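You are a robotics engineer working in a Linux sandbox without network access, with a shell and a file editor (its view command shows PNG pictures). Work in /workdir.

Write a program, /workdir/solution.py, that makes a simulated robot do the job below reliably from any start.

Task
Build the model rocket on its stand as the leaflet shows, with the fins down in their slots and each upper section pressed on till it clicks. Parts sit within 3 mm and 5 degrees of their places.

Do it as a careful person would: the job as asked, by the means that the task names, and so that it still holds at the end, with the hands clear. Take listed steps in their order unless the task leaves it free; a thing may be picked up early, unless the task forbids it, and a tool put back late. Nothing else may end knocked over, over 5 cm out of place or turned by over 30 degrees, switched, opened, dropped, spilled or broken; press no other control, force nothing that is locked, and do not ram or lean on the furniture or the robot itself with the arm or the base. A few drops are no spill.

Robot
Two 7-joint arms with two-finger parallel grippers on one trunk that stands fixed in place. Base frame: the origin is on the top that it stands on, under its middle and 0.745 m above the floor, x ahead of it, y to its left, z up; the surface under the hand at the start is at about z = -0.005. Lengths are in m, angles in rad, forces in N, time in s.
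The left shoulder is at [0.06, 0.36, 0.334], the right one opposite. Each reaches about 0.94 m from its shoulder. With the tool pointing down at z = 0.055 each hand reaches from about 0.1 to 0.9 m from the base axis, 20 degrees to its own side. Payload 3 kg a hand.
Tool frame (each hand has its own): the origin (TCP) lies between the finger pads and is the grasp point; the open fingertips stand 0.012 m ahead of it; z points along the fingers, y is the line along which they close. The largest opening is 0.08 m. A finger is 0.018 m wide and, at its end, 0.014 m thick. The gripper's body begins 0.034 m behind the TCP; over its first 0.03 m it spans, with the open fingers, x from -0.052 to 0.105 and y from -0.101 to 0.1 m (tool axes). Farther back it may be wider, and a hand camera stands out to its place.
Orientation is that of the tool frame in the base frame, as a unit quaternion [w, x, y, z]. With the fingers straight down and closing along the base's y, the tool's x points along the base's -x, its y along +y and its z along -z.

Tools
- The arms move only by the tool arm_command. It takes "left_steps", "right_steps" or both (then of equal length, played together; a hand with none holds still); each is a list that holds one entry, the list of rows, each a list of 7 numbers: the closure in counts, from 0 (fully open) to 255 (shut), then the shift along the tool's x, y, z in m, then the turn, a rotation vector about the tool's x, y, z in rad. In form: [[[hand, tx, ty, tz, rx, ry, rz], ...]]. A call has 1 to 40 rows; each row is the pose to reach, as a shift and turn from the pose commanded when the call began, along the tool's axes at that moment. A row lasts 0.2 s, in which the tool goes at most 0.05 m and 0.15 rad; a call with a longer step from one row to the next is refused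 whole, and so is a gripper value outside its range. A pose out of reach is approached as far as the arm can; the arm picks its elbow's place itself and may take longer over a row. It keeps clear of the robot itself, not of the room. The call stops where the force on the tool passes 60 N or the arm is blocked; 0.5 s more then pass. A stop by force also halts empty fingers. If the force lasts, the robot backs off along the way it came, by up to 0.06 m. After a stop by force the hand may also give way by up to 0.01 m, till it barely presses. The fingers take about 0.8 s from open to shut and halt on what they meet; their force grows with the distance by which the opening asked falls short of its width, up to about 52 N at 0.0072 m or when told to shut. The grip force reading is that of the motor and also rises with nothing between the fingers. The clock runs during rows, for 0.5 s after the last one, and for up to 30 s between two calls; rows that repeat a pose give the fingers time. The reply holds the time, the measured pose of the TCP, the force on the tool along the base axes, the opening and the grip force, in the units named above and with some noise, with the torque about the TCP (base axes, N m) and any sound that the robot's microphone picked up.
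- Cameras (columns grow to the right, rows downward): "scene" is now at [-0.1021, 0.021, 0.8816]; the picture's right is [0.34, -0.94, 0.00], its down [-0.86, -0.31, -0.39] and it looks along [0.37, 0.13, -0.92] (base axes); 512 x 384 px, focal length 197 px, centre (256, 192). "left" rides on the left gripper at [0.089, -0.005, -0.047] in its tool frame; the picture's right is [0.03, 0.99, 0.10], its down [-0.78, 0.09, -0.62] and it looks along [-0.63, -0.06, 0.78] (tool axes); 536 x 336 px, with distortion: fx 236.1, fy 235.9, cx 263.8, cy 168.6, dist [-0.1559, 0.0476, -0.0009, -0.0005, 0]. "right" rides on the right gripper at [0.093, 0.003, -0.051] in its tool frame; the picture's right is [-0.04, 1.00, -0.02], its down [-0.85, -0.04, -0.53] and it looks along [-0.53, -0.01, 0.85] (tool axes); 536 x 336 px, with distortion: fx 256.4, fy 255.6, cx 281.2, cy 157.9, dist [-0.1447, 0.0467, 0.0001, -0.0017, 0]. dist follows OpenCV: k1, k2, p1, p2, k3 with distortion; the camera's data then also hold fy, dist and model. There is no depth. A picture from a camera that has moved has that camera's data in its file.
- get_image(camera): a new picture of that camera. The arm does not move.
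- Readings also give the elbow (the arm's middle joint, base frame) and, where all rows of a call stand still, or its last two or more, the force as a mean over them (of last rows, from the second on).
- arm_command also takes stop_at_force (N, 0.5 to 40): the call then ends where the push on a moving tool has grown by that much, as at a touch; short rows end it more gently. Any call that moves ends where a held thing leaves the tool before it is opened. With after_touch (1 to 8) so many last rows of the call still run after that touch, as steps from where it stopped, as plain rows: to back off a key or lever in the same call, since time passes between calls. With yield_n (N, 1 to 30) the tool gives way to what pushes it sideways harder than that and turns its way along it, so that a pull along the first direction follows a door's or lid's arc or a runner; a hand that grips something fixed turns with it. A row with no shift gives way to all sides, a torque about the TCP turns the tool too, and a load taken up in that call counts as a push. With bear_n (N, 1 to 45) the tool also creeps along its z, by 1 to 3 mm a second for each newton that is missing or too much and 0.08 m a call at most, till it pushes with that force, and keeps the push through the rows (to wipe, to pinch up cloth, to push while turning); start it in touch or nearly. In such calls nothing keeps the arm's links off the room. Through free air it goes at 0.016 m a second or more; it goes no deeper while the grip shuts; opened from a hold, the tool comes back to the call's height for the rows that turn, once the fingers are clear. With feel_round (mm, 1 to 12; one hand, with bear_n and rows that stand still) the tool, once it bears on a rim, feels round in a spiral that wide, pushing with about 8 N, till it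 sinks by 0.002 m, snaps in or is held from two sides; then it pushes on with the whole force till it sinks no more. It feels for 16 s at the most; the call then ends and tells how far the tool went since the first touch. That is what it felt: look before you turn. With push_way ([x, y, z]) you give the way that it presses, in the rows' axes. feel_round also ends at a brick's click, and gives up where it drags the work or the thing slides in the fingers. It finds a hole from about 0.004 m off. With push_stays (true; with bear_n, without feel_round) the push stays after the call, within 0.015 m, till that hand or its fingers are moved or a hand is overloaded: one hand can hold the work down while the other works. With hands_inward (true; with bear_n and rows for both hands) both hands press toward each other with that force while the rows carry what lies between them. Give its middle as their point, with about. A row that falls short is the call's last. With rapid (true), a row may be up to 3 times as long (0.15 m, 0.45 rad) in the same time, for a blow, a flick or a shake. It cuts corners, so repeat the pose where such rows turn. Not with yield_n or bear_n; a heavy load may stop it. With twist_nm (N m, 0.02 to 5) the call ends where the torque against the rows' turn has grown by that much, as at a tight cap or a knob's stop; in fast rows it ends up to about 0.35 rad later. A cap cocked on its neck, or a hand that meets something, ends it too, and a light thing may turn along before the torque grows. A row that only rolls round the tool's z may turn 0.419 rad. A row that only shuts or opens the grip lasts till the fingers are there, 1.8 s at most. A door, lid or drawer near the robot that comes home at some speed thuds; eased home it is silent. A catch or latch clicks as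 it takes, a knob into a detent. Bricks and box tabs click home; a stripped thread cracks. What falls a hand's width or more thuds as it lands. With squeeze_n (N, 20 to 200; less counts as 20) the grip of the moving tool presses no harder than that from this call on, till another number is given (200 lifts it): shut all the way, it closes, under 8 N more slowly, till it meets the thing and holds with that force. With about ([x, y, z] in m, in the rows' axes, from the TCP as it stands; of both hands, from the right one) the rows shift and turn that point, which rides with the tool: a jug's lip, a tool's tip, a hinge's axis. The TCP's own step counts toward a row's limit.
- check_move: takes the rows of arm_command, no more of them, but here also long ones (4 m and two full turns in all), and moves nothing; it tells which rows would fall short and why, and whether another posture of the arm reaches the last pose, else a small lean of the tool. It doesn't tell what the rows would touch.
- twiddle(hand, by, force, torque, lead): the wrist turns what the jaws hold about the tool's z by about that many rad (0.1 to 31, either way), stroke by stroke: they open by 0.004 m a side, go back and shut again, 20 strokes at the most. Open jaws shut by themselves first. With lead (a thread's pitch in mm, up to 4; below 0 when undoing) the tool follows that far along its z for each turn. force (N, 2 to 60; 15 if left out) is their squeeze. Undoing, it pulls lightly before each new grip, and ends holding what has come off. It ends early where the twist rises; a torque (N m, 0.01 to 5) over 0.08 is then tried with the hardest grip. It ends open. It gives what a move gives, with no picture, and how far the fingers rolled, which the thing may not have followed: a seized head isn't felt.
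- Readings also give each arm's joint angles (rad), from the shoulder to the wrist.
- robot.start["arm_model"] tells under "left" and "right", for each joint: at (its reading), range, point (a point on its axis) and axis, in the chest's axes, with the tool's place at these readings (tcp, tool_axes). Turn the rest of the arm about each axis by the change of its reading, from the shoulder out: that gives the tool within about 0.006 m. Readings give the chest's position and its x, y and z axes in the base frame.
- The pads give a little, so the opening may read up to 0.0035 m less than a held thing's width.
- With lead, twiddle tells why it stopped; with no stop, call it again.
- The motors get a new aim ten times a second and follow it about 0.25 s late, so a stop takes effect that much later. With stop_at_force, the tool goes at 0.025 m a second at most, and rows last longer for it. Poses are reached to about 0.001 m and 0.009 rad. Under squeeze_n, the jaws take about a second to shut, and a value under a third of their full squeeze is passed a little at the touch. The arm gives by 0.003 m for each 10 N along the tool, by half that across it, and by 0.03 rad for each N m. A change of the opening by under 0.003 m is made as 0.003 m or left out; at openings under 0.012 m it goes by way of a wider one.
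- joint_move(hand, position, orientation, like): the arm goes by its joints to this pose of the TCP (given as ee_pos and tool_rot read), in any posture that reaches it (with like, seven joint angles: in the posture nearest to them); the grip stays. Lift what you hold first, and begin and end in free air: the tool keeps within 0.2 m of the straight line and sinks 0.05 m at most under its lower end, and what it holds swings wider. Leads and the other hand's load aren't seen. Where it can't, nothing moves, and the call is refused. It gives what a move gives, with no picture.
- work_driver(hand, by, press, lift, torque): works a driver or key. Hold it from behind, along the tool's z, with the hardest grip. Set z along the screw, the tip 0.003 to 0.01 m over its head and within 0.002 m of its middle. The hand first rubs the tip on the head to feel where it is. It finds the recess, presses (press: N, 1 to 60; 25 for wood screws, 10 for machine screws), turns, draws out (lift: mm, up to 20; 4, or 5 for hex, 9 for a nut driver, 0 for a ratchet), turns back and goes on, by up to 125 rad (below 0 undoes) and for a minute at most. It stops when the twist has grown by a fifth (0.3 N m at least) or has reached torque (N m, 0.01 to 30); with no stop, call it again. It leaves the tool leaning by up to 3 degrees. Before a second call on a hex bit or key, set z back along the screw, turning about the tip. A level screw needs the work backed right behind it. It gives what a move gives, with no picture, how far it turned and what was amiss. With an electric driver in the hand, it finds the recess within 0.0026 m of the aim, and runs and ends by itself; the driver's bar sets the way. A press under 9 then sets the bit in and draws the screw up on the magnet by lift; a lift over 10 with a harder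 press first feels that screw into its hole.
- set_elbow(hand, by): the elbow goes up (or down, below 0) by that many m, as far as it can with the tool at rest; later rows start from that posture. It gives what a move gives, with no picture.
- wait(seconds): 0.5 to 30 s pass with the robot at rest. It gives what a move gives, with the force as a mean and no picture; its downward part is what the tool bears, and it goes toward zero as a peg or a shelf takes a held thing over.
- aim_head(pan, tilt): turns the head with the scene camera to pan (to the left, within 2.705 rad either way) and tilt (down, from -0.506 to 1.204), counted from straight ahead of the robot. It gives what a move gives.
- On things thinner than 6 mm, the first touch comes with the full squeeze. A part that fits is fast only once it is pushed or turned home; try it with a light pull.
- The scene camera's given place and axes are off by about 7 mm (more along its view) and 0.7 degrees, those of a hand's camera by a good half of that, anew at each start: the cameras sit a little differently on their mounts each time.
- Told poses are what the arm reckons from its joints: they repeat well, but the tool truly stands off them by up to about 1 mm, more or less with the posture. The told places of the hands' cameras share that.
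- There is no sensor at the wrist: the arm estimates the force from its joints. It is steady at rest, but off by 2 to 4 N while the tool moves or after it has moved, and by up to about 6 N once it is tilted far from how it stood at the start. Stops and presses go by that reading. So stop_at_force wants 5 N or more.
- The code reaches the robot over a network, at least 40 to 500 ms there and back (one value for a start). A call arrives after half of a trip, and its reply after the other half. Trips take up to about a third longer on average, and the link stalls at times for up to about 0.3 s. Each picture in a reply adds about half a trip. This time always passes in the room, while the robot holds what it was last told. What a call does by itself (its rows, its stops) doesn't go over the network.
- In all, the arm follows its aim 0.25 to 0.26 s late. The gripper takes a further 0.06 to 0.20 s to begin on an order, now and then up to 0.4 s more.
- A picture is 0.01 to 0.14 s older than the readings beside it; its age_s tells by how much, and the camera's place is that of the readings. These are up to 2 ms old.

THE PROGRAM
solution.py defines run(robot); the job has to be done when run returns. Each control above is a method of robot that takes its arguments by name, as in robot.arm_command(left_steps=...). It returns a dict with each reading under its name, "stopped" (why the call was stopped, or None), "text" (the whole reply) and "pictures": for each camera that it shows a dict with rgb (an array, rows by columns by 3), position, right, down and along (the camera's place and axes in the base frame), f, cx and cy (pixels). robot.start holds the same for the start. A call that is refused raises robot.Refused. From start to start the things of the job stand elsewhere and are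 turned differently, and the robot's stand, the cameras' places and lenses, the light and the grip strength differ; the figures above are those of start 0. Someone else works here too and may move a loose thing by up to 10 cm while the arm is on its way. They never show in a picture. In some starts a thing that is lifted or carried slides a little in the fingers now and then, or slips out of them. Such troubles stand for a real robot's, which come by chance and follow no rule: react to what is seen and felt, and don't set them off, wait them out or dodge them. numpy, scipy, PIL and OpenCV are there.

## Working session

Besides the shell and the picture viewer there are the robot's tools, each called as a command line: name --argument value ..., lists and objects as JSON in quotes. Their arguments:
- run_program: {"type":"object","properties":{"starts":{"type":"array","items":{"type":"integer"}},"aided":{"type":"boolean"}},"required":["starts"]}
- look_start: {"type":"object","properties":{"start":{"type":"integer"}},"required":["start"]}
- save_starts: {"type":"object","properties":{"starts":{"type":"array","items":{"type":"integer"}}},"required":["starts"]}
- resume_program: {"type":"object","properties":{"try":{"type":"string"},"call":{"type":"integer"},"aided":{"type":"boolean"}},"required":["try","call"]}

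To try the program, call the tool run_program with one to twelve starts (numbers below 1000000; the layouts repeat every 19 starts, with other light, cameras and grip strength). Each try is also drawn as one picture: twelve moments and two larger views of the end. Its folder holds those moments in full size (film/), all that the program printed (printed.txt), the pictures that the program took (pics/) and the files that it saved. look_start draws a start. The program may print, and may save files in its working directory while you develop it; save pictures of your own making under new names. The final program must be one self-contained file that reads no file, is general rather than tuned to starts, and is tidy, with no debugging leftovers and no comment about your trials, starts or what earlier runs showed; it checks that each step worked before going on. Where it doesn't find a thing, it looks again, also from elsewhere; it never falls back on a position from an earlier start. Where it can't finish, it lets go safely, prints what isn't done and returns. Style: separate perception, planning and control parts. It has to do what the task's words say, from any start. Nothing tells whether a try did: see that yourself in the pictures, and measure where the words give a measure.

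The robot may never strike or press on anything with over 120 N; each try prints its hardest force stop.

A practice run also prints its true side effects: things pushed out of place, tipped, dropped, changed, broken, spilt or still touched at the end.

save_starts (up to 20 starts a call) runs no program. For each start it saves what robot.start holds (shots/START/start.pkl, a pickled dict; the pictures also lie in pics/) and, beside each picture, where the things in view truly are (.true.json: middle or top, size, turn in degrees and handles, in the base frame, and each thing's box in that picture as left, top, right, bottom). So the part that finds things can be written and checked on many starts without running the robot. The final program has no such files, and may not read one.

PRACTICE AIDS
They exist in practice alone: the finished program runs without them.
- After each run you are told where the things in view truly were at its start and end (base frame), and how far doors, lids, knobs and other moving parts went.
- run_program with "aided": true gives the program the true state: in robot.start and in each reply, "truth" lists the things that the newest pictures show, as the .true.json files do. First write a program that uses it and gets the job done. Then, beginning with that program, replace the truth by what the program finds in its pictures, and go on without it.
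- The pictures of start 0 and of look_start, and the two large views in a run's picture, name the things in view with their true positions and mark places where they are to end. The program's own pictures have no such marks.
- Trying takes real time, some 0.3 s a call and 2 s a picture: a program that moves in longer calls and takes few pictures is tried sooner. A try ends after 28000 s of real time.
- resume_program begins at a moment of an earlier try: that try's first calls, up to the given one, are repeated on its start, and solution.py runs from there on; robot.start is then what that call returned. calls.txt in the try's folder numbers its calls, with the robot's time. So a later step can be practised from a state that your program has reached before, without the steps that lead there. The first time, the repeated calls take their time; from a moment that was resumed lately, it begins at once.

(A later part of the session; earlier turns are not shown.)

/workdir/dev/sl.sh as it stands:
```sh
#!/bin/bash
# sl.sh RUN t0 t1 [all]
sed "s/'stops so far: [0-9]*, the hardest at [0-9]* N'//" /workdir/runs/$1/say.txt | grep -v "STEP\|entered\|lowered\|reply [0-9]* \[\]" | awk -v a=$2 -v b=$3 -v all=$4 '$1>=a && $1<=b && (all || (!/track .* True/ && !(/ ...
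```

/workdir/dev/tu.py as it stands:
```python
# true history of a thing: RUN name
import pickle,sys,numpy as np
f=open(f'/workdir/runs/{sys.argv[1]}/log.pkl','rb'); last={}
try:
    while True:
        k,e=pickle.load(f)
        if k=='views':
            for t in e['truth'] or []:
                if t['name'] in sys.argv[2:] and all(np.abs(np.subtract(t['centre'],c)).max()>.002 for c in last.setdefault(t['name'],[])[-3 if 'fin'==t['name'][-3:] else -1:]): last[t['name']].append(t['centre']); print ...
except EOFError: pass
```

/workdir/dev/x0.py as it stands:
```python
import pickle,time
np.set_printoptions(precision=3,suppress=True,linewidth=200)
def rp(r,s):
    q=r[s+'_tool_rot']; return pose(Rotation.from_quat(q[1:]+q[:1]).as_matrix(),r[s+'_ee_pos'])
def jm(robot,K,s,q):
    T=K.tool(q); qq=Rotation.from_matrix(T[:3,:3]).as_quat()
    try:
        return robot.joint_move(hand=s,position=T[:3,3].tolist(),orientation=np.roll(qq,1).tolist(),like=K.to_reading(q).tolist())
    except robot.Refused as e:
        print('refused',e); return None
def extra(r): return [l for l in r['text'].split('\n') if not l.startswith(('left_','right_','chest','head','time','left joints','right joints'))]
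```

run_program --starts '[34,35,36,50]' --aided true

```text
start 34: the program ran to its end; ended at 1261 s after 863 calls; force stops 0; side effects: none; picture: runs/022_start34/film.png
truly, at the start (base frame, m): rocket stand middle [0.12, -0.12, 0.031], turned -1.0 degrees; fin can middle [0.344, 0.121, 0.025], turned 18.0 degrees; rocket fin middle [0.296, -0.127, 0.023], turned 14.0 degrees; rocket fin middle [0.308, -0.177, 0.023], turned 14.0 degrees; rocket fin middle [0.325, -0.225, 0.023], turned 13.0 degrees; body tube middle [0.261, 0.229, 0.015], turned 126.0 degrees; payload bay middle [0.276, -0.006, 0.014], turned 53.0 degrees; nose cone middle [0.157, 0.065, 0.009], turned -111.0 degrees; leaflet middle [0.567, -0.083, 0.131], turned -88.0 degrees; leaflet middle [0.582, -0.523, 0.131], turned -88.0 degrees; ring gear middle [0.291, -0.459, 0.007], turned -49.0 degrees; planet carrier middle [0.418, -0.381, 0.006], turned -104.0 degrees; gearbox bridge middle [0.431, -0.66, -0.003], turned -102.0 degrees; fin holder middle [0.309, -0.177, 0.002], turned -76.0 degrees; gearbox base middle [0.218, -0.652, 0.022], turned -138.0 degrees; leaflet middle [0.556, 0.359, 0.131], turned 92.0 degrees
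truly, at the end (base frame, m): rocket stand middle [0.12, -0.12, 0.031], turned -1.0 degrees; fin can middle [0.12, -0.12, 0.059], turned -1.0 degrees; rocket fin middle [0.12, -0.081, 0.055], turned 89.0 degrees; rocket fin middle [0.085, -0.138, 0.055], turned -151.0 degrees; rocket fin middle [0.153, -0.14, 0.055], turned -31.0 degrees; body tube middle [0.12, -0.12, 0.129], turned 38.0 degrees; payload bay middle [0.12, -0.12, 0.201], turned 94.0 degrees; nose cone middle [0.075, 0.018, 0.008], turned -144.0 degrees
t 1260 cpu 242 calls 862 pics 103 pecks [0, 0, 0, 0, 0, 0] mem 582
122 Trying again: fin can has slipped out of the fingers.
420 slid body tube [4.8, 3.3, 43.9]
451 push_home
510 push_home
550 push_home
593 push_home
636 push_home
677 push_home
720 push_home
764 push_home
810 push_home
855 push_home
931 Trying again: payload bay has slipped out of the fingers.
1052 nudge
1120 refused
1142 nudge
1225 Not done: nose cone not fitted, as no hand can bring nose cone to its place.

start 35: the program ran to its end; ended at 878 s after 495 calls; force stops 0; side effects: none; picture: runs/022_start35/film.png
truly, at the start (base frame, m): rocket stand middle [0.223, -0.053, 0.026], turned -119.0 degrees; fin can middle [0.094, -0.205, 0.02], turned -2.0 degrees; rocket fin middle [0.36, -0.158, 0.019], turned 22.0 degrees; rocket fin middle [0.377, -0.207, 0.019], turned 22.0 degrees; rocket fin middle [0.396, -0.254, 0.019], turned 22.0 degrees; body tube middle [0.437, -0.056, 0.011], turned -42.0 degrees; payload bay middle [0.189, 0.129, 0.009], turned -71.0 degrees; nose cone middle [0.112, 0.088, 0.005], turned 46.0 degrees; leaflet middle [0.633, -0.038, 0.113], turned -79.0 degrees; planet carrier middle [0.537, -0.493, 0.003], turned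 -28.0 degrees; ring gear middle [0.356, -0.49, 0.005], turned -42.0 degrees; fin holder middle [0.378, -0.206, 0.0], turned -68.0 degrees; leaflet middle [0.697, -0.506, 0.113], turned -88.0 degrees; gearbox bridge middle [0.545, -0.65, -0.006], turned -87.0 degrees; gearbox base middle [0.433, -0.662, 0.018], turned -85.0 degrees; leaflet middle [0.478, 0.362, 0.113], turned 96.0 degrees
truly, at the end (base frame, m): rocket stand middle [0.225, -0.051, 0.026], turned -120.0 degrees; fin can middle [0.225, -0.051, 0.052], turned -93.0 degrees; rocket fin middle [0.207, -0.019, 0.048], turned 119.0 degrees; rocket fin middle [0.205, -0.082, 0.048], turned -123.0 degrees; body tube middle [0.225, -0.051, 0.118], turned -2.0 degrees; payload bay middle [0.225, -0.051, 0.186], turned -2.0 degrees; nose cone middle [0.225, -0.051, 0.238], turned 20.0 degrees
t 878 cpu 81 calls 495 pics 83 pecks [0, 0, 0, 0, 1, 0, 17] mem 598
436 slid body tube [-0.7, -4.3, -143.6]
444 slid body tube [0.4, 3.6, 33.2]
476 push_home
660 slid nose cone [-2.0, -2.9, -301.7]
677 slid nose cone [-1.6, 2.0, 55.8]
871 TRUE stand moved [-1.0, 0.0, -2.0]
871 The rocket is built.

start 36: the program ran to its end; ended at 731 s after 462 calls; force stops 0; side effects: none; picture: runs/022_start36/film.png
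truly, at the start (base frame, m): rocket stand middle [0.248, -0.031, 0.033], turned 41.0 degrees; fin can middle [0.17, -0.243, 0.026], turned 97.0 degrees; rocket fin middle [0.245, -0.295, 0.026], turned -11.0 degrees; body tube middle [0.4, 0.125, 0.018], turned -82.0 degrees; payload bay middle [0.334, -0.278, 0.016], turned 62.0 degrees; nose cone middle [0.229, 0.243, 0.012], turned -103.0 degrees; leaflet middle [0.604, 0.191, 0.123], turned 72.0 degrees; leaflet middle [0.422, -0.66, 0.123], turned -103.0 degrees; leaflet middle [0.5, -0.237, 0.123], turned -106.0 degrees; planet carrier middle [0.263, -0.553, 0.012], turned -109.0 degrees; flight camera middle [0.875, 0.062, 0.009], turned 18.0 degrees; deck nut middle [0.705, -0.44, 0.005], turned 39.0 degrees; deck plate middle [0.738, -0.287, 0.018], turned 171.0 degrees; quadcopter frame middle [0.913, -0.063, 0.015], turned 90.0 degrees; stub antenna middle [0.866, 0.185, 0.015], turned 78.0 degrees
truly, at the end (base frame, m): rocket stand middle [0.248, -0.031, 0.033], turned 41.0 degrees; fin can middle [0.248, -0.031, 0.057], turned 40.0 degrees; rocket fin middle [0.283, -0.025, 0.054], turned 10.0 degrees; rocket fin middle [0.236, -0.064, 0.054], turned -110.0 degrees; rocket fin middle [0.225, -0.004, 0.054], turned 130.0 degrees; body tube middle [0.248, -0.031, 0.121], turned 92.0 degrees; payload bay middle [0.248, -0.031, 0.186], turned -51.0 degrees; nose cone middle [0.248, -0.031, 0.237], turned 50.0 degrees
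t 731 cpu 80 calls 460 pics 68 pecks [0, 2, 0, 0, 0, 0, 0] mem 582
239 slid fin [1.5, -2.0, -25.6]
358 refused
365 refused
431 Trying again: body tube is not where it was.
724 The rocket is built.

start 50: the program ran to its end; ended at 544 s after 426 calls; force stops 0; side effects: none; picture: runs/022_start50/film.png
truly, at the start (base frame, m): rocket stand middle [0.284, -0.004, 0.03], turned 72.0 degrees; fin can middle [0.149, 0.073, 0.024], turned -164.0 degrees; rocket fin middle [0.164, -0.052, 0.021], turned -30.0 degrees; body tube middle [0.389, 0.302, 0.015], turned -107.0 degrees; payload bay middle [0.236, 0.279, 0.013], turned -128.0 degrees; nose cone middle [0.363, 0.171, 0.008], turned -58.0 degrees; leaflet middle [0.53, -0.149, 0.119], turned -112.0 degrees; leaflet middle [0.643, 0.284, 0.119], turned 121.0 degrees; fin holder middle [0.141, -0.1, 0.002], turned -121.0 degrees; stub antenna middle [0.908, 0.326, 0.01], turned 96.0 degrees; deck plate middle [0.819, -0.19, 0.012], turned 154.0 degrees; flight camera middle [0.923, 0.236, 0.004], turned 103.0 degrees; deck trestle middle [0.819, -0.19, -0.001], turned 64.0 degrees
truly, at the end (base frame, m): rocket stand middle [0.284, -0.004, 0.03], turned 72.0 degrees; fin can middle [0.285, -0.003, 0.057], turned 180.0 degrees; rocket fin middle [0.252, 0.015, 0.053], turned 150.0 degrees; rocket fin middle [0.285, -0.041, 0.053], turned -90.0 degrees; body tube middle [0.285, -0.003, 0.124], turned 20.0 degrees; payload bay middle [0.285, -0.003, 0.193], turned 70.0 degrees; nose cone middle [0.285, -0.003, 0.247], turned 11.0 degrees
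t 544 cpu 65 calls 424 pics 63 pecks [0, 0, 0, 1, 0, 0, 0] mem 522
301 refused
304 refused
376 slid body tube [-1.0, -1.0, -30.5]
456 slid payload bay [0.0, -0.8, -15.5]
501 slid nose cone [-0.9, -1.5, -41.0]
536 The rocket is built.
```

```bash
cd /workdir && W=150 dev/sl.sh 022_start34 395 600 all | grep -v "track.*True"; echo ...; W=150 dev/sl.sh 022_start34 850 1300;  python dev/tu.py 022_start34 'nose cone' 'payload bay' 'body tube'
```

```text
 412.1 in_hand 54 body tube  [-0.4, 0.0, 0.9] [-0.0, -0.3, 0.1] clar 1.36 w 0.0432
 420.0 in_hand 55 body tube SLID [5.1, 0.0, 0.4] [-0.0, 2.5, 0.1] clar 1.06 w 0.043
 422.7 in_hand 56 body tube  [0.3, 0.1, -0.2] [-0.0, 0.1, 0.1] clar 1.08 w 0.043
 427.6 in_hand 57 body tube  [0.0, 0.1, -0.0] [-0.0, -0.0, 0.1] clar 1.08 w 0.043
 427.6 track 58 stand False [0.1, 0.1, -2.9] [-0.1, 0.2, -0.0] clar -0.06 pts [17]
 430.9 in_hand 59 body tube  [0.2, 0.1, -0.2] [-0.0, 0.1, 0.1] clar 1.05 w 0.043
 437.8    stop {'speed': 0.01, 'stop_at_force': 8} [0.3, -0.0, 9.5] [ 1.5 -4.   2.9]
 439.5    reply 326 ['heard: snap']
 440.6    stop {'speed': 0.006, 'stop_at_force': 20} [0.2, 0.1, 16.5] [ 1.2 -4.2  2.1]
 450.7 on_rocket 62 body tube ('like 1.25', [0.3, 0.4, 3.2])
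 450.7 --- push_home call 334
 450.7 --- reach call 334 body tube left lean -0 hold -2.0 cost -1.7 
 482.5    stop {'speed': 0.01, 'stop_at_force': 12} [-0.2, -0.4, 53.7] [1.1 0.9 1.2]
 484.8    stop {'speed': 0.006, 'stop_at_force': 20} [-0.3, -0.7, 18.0] [0.9 1.3 1.1]
 487.8    stop {'speed': 0.006, 'stop_at_force': 32} [-0.2, -0.6, 18.1] [0.8 1.2 2.3]
 491.4    stop {'speed': 0.006, 'stop_at_force': 40} [-0.6, -0.5, 18.2] [1.5 1.5 3.2]
 509.7 on_rocket 66 body tube ('like 1.21', [-0.3, 0.6, 3.5])
 509.7 --- push_home call 377
 509.7 --- reach call 377 body tube left lean -0 hold -2.0 cost -1.7 
 523.0    stop {'speed': 0.01, 'stop_at_force': 12} [-0.2, -0.6, 53.7] [-0.1  1.8  1.3]
 525.3    stop {'speed': 0.006, 'stop_at_force': 20} [-0.2, -0.3, 18.0] [1.1 0.6 1.9]
 528.3    stop {'speed': 0.006, 'stop_at_force': 32} [-0.4, -0.8, 18.1] [1.3 1.  2.1]
 531.9    stop {'speed': 0.006, 'stop_at_force': 40} [-0.4, -0.8, 18.3] [0.5 0.4 4.2]
 550.2 on_rocket 70 body tube ('like 1.20', [-0.3, 0.6, 3.3])
 550.2 --- push_home call 410
 550.2 --- reach call 410 body tube left lean -0 hold -2.0 cost -1.7 
 565.9    stop {'speed': 0.01, 'stop_at_force': 12} [-0.4, -0.6, 53.9] [ 1.5 -0.1  1.3]
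 568.1    stop {'speed': 0.006, 'stop_at_force': 20} [-0.5, -0.7, 18.0] [1.2 0.1 1.3]
 571.1    stop {'speed': 0.006, 'stop_at_force': 32} [-0.6, -0.6, 18.1] [0.5 0.8 1. ]
 574.6    stop {'speed': 0.006, 'stop_at_force': 40} [-0.5, -0.8, 18.2] [ 0.3 -0.5  1.9]
 592.9 on_rocket 74 body tube ('like 1.21', [-0.3, 0.7, 3.2])
 592.9 --- push_home call 447
 592.9 --- reach call 447 body tube left lean -0 hold -2.0 cost -1.7 
...
 855.4 on_rocket 98 body tube ('like 1.11', [-0.1, 0.7, 3.1])
 855.4 --- push_home call 665
 855.4 --- reach call 665 body tube left lean -0 hold -2.0 cost -1.7 
 898.3 on_rocket 102 body tube ('like 1.38', [0.7, -0.4, 1.7])
 898.3 --- reach call 698 payload bay right lean -65 hold 0.0 cost 0.2 
 930.4    reply 721 ['stopped (right hand): the held thing left the tool; the commanded pose is now the measured one']
 931.4 >>> Trying again: payload bay has slipped out of the fingers.
 945.0 track 108 nose cone False [0.0, 0.0, 0.0] [0.0, 0.0, 0.0] clar -0.10 pts [122, 190, 206]
 945.0 survey 109 3 {'nose cone': [0.062, 0.033, 0.014], 'payload bay': [0.186, 0.056, 0.025]} missing []
 945.0 --- reach call 733 payload bay left lean -45 hold 1.3 cost 1.4 
1041.4    reply 783 ['heard: snap']
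1052.3 on_rocket 119 payload bay ('like 1.39', [0.3, -0.2, 2.1])
1052.3 --- nudge call 794
1120.5    why it found no way there; nothing moved
1120.5    REFUSED hop right [ 0.265 -0.421  0.944 -2.314 -0.461  1.847  0.033] [ 0.882 -1.378  0.065 -2.162 -0.292  1.438  1.596]
1130.2    hop dev right [ 2.498 -1.058  0.297 -2.293  0.878  1.316  2.251] [ 1.067 -1.524  0.248 -2.15   1.35   0.167  1.652]
1141.6 survey 121 3 {'nose cone': [0.06, 0.044, 0.009]} missing []
1141.6 --- nudge call 830
1179.6    hop dev right [ 1.96  -0.778  0.365 -1.529 -0.614  1.411  1.724] [ 0.621 -1.172  0.216 -1.537  0.544  1.448  0.927]
1225.0 survey 123 3 {'nose cone': [0.075, 0.019, 0.009]} missing []
1225.0 >>> Not done: nose cone not fitted, as no hand can bring nose cone to its place.
5 body tube [0.261, 0.229, 0.015] 126.0 90
5 payload bay [0.276, -0.006, 0.014] 53.0 100
5 nose cone [0.157, 0.065, 0.009] -111.0 94
412 body tube [0.261, 0.229, 0.075] -144.0 90
420 body tube [0.12, -0.121, 0.216] 49.0 3
423 body tube [0.122, -0.12, 0.222] 39.0 0
428 body tube [0.121, -0.12, 0.161] 39.0 0
431 body tube [0.121, -0.119, 0.145] 39.0 0
451 body tube [0.12, -0.119, 0.129] 39.0 0
898 body tube [0.119, -0.121, 0.129] 38.0 0
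928 payload bay [0.276, -0.007, 0.074] 54.0 100
936 payload bay [0.186, 0.057, 0.026] 63.0 0
936 nose cone [0.054, 0.03, 0.008] -145.0 95
1006 payload bay [0.186, 0.057, 0.086] 63.0 0
1014 payload bay [0.118, -0.12, 0.289] 94.0 1
1021 payload bay [0.118, -0.12, 0.229] 94.0 1
1024 payload bay [0.119, -0.12, 0.218] 94.0 1
1052 payload bay [0.12, -0.12, 0.201] 94.0 0
1110 nose cone [0.061, 0.043, 0.009] -153.0 94
1210 nose cone [0.075, 0.018, 0.008] -144.0 95
```

```bash
cd /workdir && ls && ls runs | tail -8 && wc -l src/*.py && cat dev/build.sh && cat dev/sl.sh
```

```text
dev
old
pics
runs
shots
solution.py
src
start0
v
021_start28
021_start29
021_start31
021_start33
022_start34
022_start35
022_start36
022_start50
    15 src/00_head.py
   118 src/10_geometry.py
   160 src/20_shapes.py
   196 src/21_models.py
   171 src/22_views.py
    65 src/23_calib.py
   124 src/24_fit.py
   313 src/25_find.py
   190 src/26_scene.py
    96 src/40_kin.py
   280 src/42_space.py
   447 src/44_plan.py
   175 src/60_arm.py
   185 src/64_body.py
   419 src/70_job.py
  2954 total
#!/bin/bash
# usage: dev/build.sh extra files...
cd /workdir
{ cat src/*.py; if [ $# -gt 0 ]; then cat dev/x0.py; echo; sed -n '/^def tile/,/imwrite/p' dev/load.py; cat "$@"; fi; } > solution.py
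python3 -c "exec(open('/workdir/solution.py').read())"
#!/bin/bash
# sl.sh RUN t0 t1 [all]
sed "s/'stops so far: [0-9]*, the hardest at [0-9]* N'//" /workdir/runs/$1/say.txt | grep -v "STEP\|entered\|lowered\|reply [0-9]* \[\]" | awk -v a=$2 -v b=$3 -v all=$4 '$1>=a && $1<=b && (all || (!/track .* True/ && !(/in_hand/ && !/SLID/) && !/stop \{.speed/))' | cut -c1-${W:-170}
```

```bash
cd /workdir && cat src/70_job.py
```

```text
# ======================================================================================
# CONTROL: joining a held part to the rocket
# ======================================================================================

class Joiner:
    """Brings the part in an arm's hand from above its place down into the rocket."""

    PECKS = 25
    ENTRY = 0.0065   # a part that sinks that far past the rim of its base has entered

    def __init__(self, body, arm, station):
        self.body, self.scene, self.arm, self.load = body, body.scene, arm, arm.load
        self.kind, self.planned = PARTS[arm.load.name], station.part
        self.depth = JOINTS[self.kind].depth * MM * self.scene.size
        self.base = self.scene.base(self.kind)

    @property
    def mouth(self):
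        """The part's pose as it is about to enter."""
        return raised(self.scene.seat(self.kind, self.planned, self.base), self.depth)

    def tool_over(self, gap):
        return raised(self.mouth, gap) @ inv(self.load.seen.pose)

    def offset(self, tool):
        """Where the part's foot is from the mouth, for that pose of the tool."""
        return (tool @ self.load.seen.pose - self.mouth)[:3, 3]

    def sight(self, views):
        """Adds a view and refits the base in all of them; False if they do not show the rocket."""
        views.append(self.body.look(self.arm))
        shown = self.scene.track(STAND.name, views)
        self.base = self.scene.base(self.kind, views)
        return shown

    def line_up(self, sure):
        """Brings the part close over the mouth; sure tells that the rocket has just been seen."""
        views = []
        for gap in (0.018, 0.005):
            if not self.arm.move(self.tool_over(gap), stop_at_force=8):
                raise Moved(STAND.name)
            shown = self.sight(views)
            glimpse = len(views) == 1 and len(Trace(views[0], self.scene.rocket).points) < 80
            if not (shown or sure or glimpse):
                raise Moved(STAND.name)
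            if angle_between(self.mouth[:3, 0], self.planned[:3, 0]) > 0.15:
                raise Shifted(CAN.name)

    def miss_in_touch(self):
        """How far the part is off sideways while it rests on the rim, which settles how far off the camera it is."""
        views = []
        self.sight(views)
        offset, ray = self.offset(views[0].tool), unit(self.mouth[:3, 3] - views[0].eye)
        return (offset - ray * ray[2] * offset[2] / (ray[2] ** 2 + 0.13)) * [1, 1, 0]

    def enter(self):
        """Lowers the part gently; where it lands on the rim, lifts it and tries the next likeliest spot."""
        arm, play = self.arm, (0.4 if self.kind is FIN else 1.4) * MM
        spots = lattice([4 * play, 4 * play, 0], play / 3)
        belief = (1 + (norm(spots) / play) ** 2) ** -2.0
        target, goal = spots[0], self.tool_over(0)
        for _ in range(self.PECKS):
            arm.move(raised(goal, 0.003))
            arm.move(raised(goal, -self.ENTRY), speed=0.006, stop_at_force=6 if self.kind is FIN else 11)
            if self.offset(arm.tool)[2] < -0.6 * self.ENTRY:
                return
            miss = self.miss_in_touch()
            belief *= 1 - 0.9 * np.exp(-(norm(spots - miss) / play) ** 4)
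            foot = (self.offset(arm.aim) + 0.8 * (target - miss) - target) * [1, 1, 0]
            target = spots[(np.exp(-(cdist(spots, spots) / play) ** 2) @ belief).argmax()]
            goal = shift(foot + target) @ self.tool_over(0)
            arm.move(raised(arm.aim, 0.003))
        raise Trouble(f"{self.load.name} does not go in")

    def lower(self):
        """Guides the part down till it stops."""
        for force in (8, 10, 12):
            way = self.depth + self.offset(self.arm.aim)[2] + 0.008
            if self.arm.move(raised(self.arm.aim, -way), speed=0.01, stop_at_force=force):
                raise Moved(STAND.name)
            if self.depth + self.offset(self.arm.tool)[2] < 0.0035:
                return

    def back_out(self):
        self.arm.move(raised(self.arm.aim, max(HOVER - self.offset(self.arm.aim)[2], 0.01)), speed=0.04)


def press(arm):
    """Pushes down harder and harder till something clicks; False if nothing does."""
    clicks = arm.clicks
    for force in (20, 32, 40):
        if arm.move(raised(arm.aim, -0.018), speed=0.006, stop_at_force=force) or arm.clicks > clicks:
            return arm.clicks > clicks
    touch, resting = arm.aim, arm.force[2]
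    for depth in np.arange(5, 19) * MM:
        if not arm.move(raised(touch, -depth), speed=0.01) or arm.clicks > clicks or arm.force[2] - resting > 48:
            break
    arm.move(touch, speed=0.03)
    return arm.clicks > clicks


# ======================================================================================
# CONTROL: handling the parts
# ======================================================================================

class Handler:
    """Takes, carries, fits and leaves single parts."""

    def __init__(self, body):
        self.body, self.arms, self.scene, self.planner = body, body.arms, body.scene, body.planner

    def reach(self, name, station):
        """Brings the open hand to the station, keeping the thing in view on the way; returns the arm."""
        arm, planned = self.arms[station.side], self.scene.things[name]
        arm.grip(station.hold.opening)
        self.body.travel(arm, station.back)
        if not arm.reaches(station.tool):
            raise Trouble(f"the {arm.side} arm does not reach {name}")
        views = []
        for back in (0.035, 0.0):
            views.append(arm.look())
            if not self.scene.track(name, views):
                raise Moved(name)
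            now = self.scene.things[name].pose
            goal = (now if planned.kind is FIN else aligned(now, planned.pose)) @ inv(planned.pose) @ station.tool
            if (abs(to_step(inv(station.tool) @ goal)) > [0.008] * 3 + [0.12] * 3).any():
                raise Shifted(name)
            short = max(back, 0.002 * station.hold.by_edges)
            arm.move(*[goal @ shift(0, 0, -way) for way in (back + 0.03, short)], stop_at_force=8)
            if norm((arm.tool - goal)[:3, 3]) > short + 0.003:
                raise Blocked(name)
        if station.hold.by_edges:
            in_the_air = arm.move(raised(arm.aim, -0.013), speed=0.005, stop_at_force=6)
            arm.move(raised(arm.aim, 0.006 if in_the_air else 0.0008))
        return arm

    def close_on(self, arm, name, hold, part):
        """Shuts the fingers on the part and returns it as their load."""
        arm.grip(0.0)
        if abs(arm.width - hold.width + MM) > 2 * MM + 0.1 * hold.width:
            arm.grip(hold.opening)
            raise Trouble(f"the fingers have not closed on {name}")
        part = between_pads(part.at(inv(arm.tool) @ part.pose), hold)
        return Load(name, hold, part, part)

    def take(self, name, station):
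        """Grips the part, lifts it and sees how it lies in the fingers; returns the arm."""
        arm = self.reach(name, station)
        arm.load = self.close_on(arm, name, station.hold, self.scene.things[name])
        del self.scene.things[name]
        arm.move(raised(arm.aim, 0.015), speed=0.03)
        arm.move(raised(arm.aim, HOVER + 0.005))
        self.body.look(arm)
        return arm

    def hand_over(self, giver, berth):
        """Passes a fin that is held by its edges to the other hand, which takes it by its faces."""
        name, taker = giver.load.name, self.arms[other(giver.side)]
        stations = self.planner.exchange(giver.side, name, giver.load.true_hold, berth)
        if stations is None:
            raise Trouble(f"{name} cannot be passed from hand to hand")
        giving, taking = stations
        self.body.travel(giver, giving.high)
        self.body.look(giver)
        if hands_apart(giver.load.true_hold, taking.hold) < 0.003:
            raise Trouble(f"{name} has slid too far for the other hand")
        giver.move(giving.part @ giver.load.true_hold.pose)
        taker.grip(taking.hold.opening)
        self.body.steer(taker, taking.back)
        if not taker.move(taking.tool, stop_at_force=8):
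            self.planner.failures.append(taking)
            raise Trouble(f"the {taker.side} hand does not get to {name}")
        taker.load, giver.load, hold = self.close_on(taker, name, taking.hold, giver.held), None, giver.load.hold
        giver.grip(hold.opening)
        giver.move(giver.aim @ shift(0, 0, -STAND_OFF))
        self.body.look(taker)
        return taker

    def carry(self, arm, berth):
        """Brings the held part over one of the berth's poses and returns that station."""
        load = arm.load
        for _ in range(4):
            station = self.planner.place(arm.side, load.name, load.true_hold, berth, arm.q)
            if station is None:
                break
            self.body.travel(arm, station.high)
            self.body.look(arm)
            slid = (abs(to_step(load.seen.pose @ station.hold.pose)) > [0.004] * 3 + [0.06] * 3).any()
            if not slid and arm.reaches(station.tool):
                return station
            if not slid:
                self.planner.failures.append(station)
        raise Trouble(f"{load.name} cannot be brought there as it is held")

    def join(self, arm):
        """Fits the held part into the rocket, pressing it on if it is one that clicks, and lets go."""
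        kind, clicks, sure = PARTS[arm.load.name], arm.clicks, False
        self.body.rise(arm)
        for last in (False, False, False, True):
            joiner = Joiner(self.body, arm, self.carry(arm, self.planner.berth(kind)))
            try:
                joiner.line_up(sure)
                joiner.enter()
                joiner.lower()
                break
            except Dropped:
                raise
            except Trouble as trouble:
                joiner.back_out()
                if last or not isinstance(trouble, (Moved, Shifted)):
                    raise
                print(f"Looking again: {trouble}.")
                if isinstance(trouble, Moved):
                    self.body.rise(arm)
                    self.scene.lose(STAND.name)
                    self.body.search(STAND.name)
                    sure = True
        if JOINTS[kind].clicks and arm.clicks == clicks:
            press(arm)
        self.let_go(arm)

    def put_down(self, arm, berth):
        station = self.carry(arm, Berth(berth.poses @ spin_in(arm.load.seen, arm.load.hold), berth.costs))
        arm.move(raised(station.tool, 0.008), stop_at_force=8)
        arm.move(raised(station.tool, -0.01), speed=0.008, stop_at_force=5)
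        self.let_go(arm)

    def let_go(self, arm):
        """Opens the fingers and draws the hand back. The part is noted where it was held."""
        load = arm.load
        self.scene.note(load.name, arm.held)
        arm.load = None
        arm.grip(load.hold.opening)
        self.body.draw_back(arm)

    def free_hands(self):
        """Gets the hands clear after a failure: a part that one still holds goes onto the table."""
        for arm in sorted(self.arms.values(), key=lambda arm: arm.load is not None):
            if arm.load is None:
                self.body.draw_back(arm)
            else:
                load = arm.load
                self.put_down(arm, self.planner.refuge(load.name, load.seen, load.hold, arm.tool[:3, 3]))

    def push_home(self, name, station):
        """Pushes down a part that sits too high or has not clicked."""
        arm = self.reach(name, station)
        clicks = arm.clicks
        if station.hold.width:
            arm.grip(0.0)
        arm.move(raised(arm.aim, -0.06), speed=0.01, stop_at_force=12)
        if JOINTS[PARTS[name]].clicks and arm.clicks == clicks:
            press(arm)
        arm.grip(station.hold.opening)
        self.body.draw_back(arm)

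    def nudge(self, station, way):
        """Moves a part along with shut fingers, which come down on it or behind it."""
        arm = self.arms[station.side]
        arm.grip(0.0)
        self.body.travel(arm, station.back)
        if arm.move(station.tool, stop_at_force=6):
            arm.move(raised(arm.aim, -0.008), speed=0.005, stop_at_force=5)
        if norm((arm.tool - station.tool)[:3, 3]) > 0.012:
            raise Trouble("the hand has met something")
        arm.move(shift(way) @ arm.aim, speed=0.015, stop_at_force=20)
        self.body.draw_back(arm)

    def turn_can(self, station, angle):
        """Turns the fin can on its pin, with the fins that it has."""
        arm, scene = self.reach(STAND.name, station), self.scene
        self.close_on(arm, CAN.name, station.hold, scene.base(FIN))
        before, axis = arm.tool, shift(scene.rocket.pose[:3, 3])
        turns = turn("z", np.linspace(0, angle, int(abs(angle) / 0.06) + 2)[1:])
        arm.play(axis @ turns @ inv(axis) @ arm.aim, stop_at_force=15)
        turned_by = bearing(arm.tool[:3, 0]) - bearing(before[:3, 0])
        scene.things[STAND.name] = scene.rocket.at(scene.rocket.pose @ turn("z", turned_by))
        arm.grip(station.hold.opening)
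        self.body.draw_back(arm)
        if not scene.track(STAND.name, [arm.look()]):
            raise Moved(STAND.name)


# ======================================================================================
# CONTROL: the job
# ======================================================================================

class Builder:
    """Builds the rocket part by part, in the leaflet's order."""

    STEPS = 26            # the most that are spent on one part
    SEATED = 0.0022       # a part that is seen less high over its place is down

    def __init__(self, robot):
        self.body = Body(robot)
        self.scene, self.planner, self.handler = self.body.scene, self.body.planner, Handler(self.body)
        self.station = None   # where the present step began
        self.pushes = 0       # how often the present part has been pushed home

    def build(self):
        self.body.explore()
        for kind in PARTS.values():
            self.planner.start_afresh()
            self.pushes = 0
            for arm in self.body.arms.values():
                arm.clicks = 0
            if not any(self.guarded(self.step, kind) for _ in range(self.STEPS)):
                raise Stuck(f"the {kind.name} could not be fitted")

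    def guarded(self, action, *arguments):
        """Runs the action and takes note of what goes wrong in it."""
        self.station = None
        try:
            return action(*arguments)
        except Trouble as trouble:
            print(f"Trying again: {trouble}.")
            self.learn_from(trouble)
            return False

    def learn_from(self, trouble):
        scene = self.scene
        if isinstance(trouble, Dropped):
            scene.note(trouble.name, trouble.arm.held)
            trouble.arm.load = None
        elif self.station and not isinstance(trouble, (Moved, Shifted)):
            self.planner.failures.append(self.station)
        if isinstance(trouble, Moved) or isinstance(trouble, (Dropped, Blocked)) and trouble.name != scene.placed:
            scene.lose(trouble.name)

    def step(self, kind):
        """Does the next thing toward fitting a part of that kind; True once it is in the rocket."""
        self.handler.free_hands()
        names = self.scene.loose(kind)
        missing = [name for name in (STAND.name, *names) if name not in self.scene.things]
        if missing:
            self.body.search(missing[0])
            return False
        if self.scene.placed:
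            return self.confirm(self.scene.placed)
        stroke = kind is FIN and self.planner.can_turn()
        if stroke:
            self.station = stroke[0]
            self.handler.turn_can(*stroke)
        else:
            self.bring(names, self.planner.berth(kind))
        return False

    def bring(self, names, berth):
        """Brings one of the parts to the berth, if need be from hand to hand; else to a better spot on the table."""
        planner, handler = self.planner, self.handler
        stations = {planner.pick(name, berth): name for name in names}
        if not any(stations) and names[0] in FINS:
            stations = {planner.visit(name, edge_holds(self.scene.size)): name for name in names}
        self.station = cheapest(stations)
        if self.station:
            arm = handler.take(stations[self.station], self.station)
            return handler.join(handler.hand_over(arm, berth) if self.station.hold.by_edges else arm)
        for name, rest in itertools.product(names, PARTS[names[0]].rests[:2]):
            stopover = planner.stopover(name, rest, berth)
            self.station = stopover and planner.pick(name, stopover)
            if self.station:
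                return handler.put_down(handler.take(name, self.station), stopover)
        for name in names:
            self.station, way = planner.nudge(name) or (None, None)
            if self.station:
                handler.nudge(self.station, way)
                return self.scene.lose(name)
        raise Stuck(f"no hand can bring {names[0]} to its place")

    def inspect(self, name):
        """Looks for the part on the rocket; its height over its place."""
        scene, part, views = self.scene, self.scene.things[name], []
        target = part.at(scene.seat(part.kind, part.pose)).middle

        def suits(way):
            outward, sideways = way @ part.pose[:3, :2]
            return way[2] < 0.85 and (part.kind is not FIN or abs(sideways) > 0.35 and outward > -behind)

        for count, behind in ((1, 0.2), (2, 1.0)):
            views += self.body.look_at(target, 0.19, count, suits, views)
            shown = views and scene.track(STAND.name, views)
            found = views and scene.on_rocket(name, views)
            if found:
                scene.things[name] = found
                return (found.pose - scene.seat(part.kind, found.pose, scene.base(part.kind, views)))[2, 3]
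        raise Moved(name if shown else STAND.name) if views else Trouble(f"no hand gets a view of {name}")

    def confirm(self, name):
        """Whether a part that was let go is down and fast in the rocket; if it is not, it gets a push.

        It is fast once it has clicked, or has not given under the hardest pushes."""
        fast = not JOINTS[PARTS[name]].clicks or any(arm.clicks for arm in self.body.arms.values()) or self.pushes > 1
        if self.inspect(name) < self.SEATED and fast:
            self.scene.build_in(name)
            return True
        self.station = self.planner.visit(name, pushing_holds(self.scene.things[name]))
        if self.station is None:
            raise Trouble(f"no hand can push {name} home")
        self.handler.push_home(name, self.station)
        self.pushes += 1
        return False

    def withdraw(self):
        self.handler.free_hands()
        for arm in self.body.arms.values():
            self.body.park(arm)
        return True


def run(robot):
    builder = Builder(robot)
    try:
        builder.build()
        print("The rocket is built.")
    except (Trouble, Stuck) as trouble:
        left = [name for name in PARTS if name not in builder.scene.built]
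        print(f"Not done: {', '.join(left)} not fitted, as {trouble}.")
    if not any(builder.guarded(builder.withdraw) for _ in range(3)):
        print("Not done: the hands are not clear.")
```

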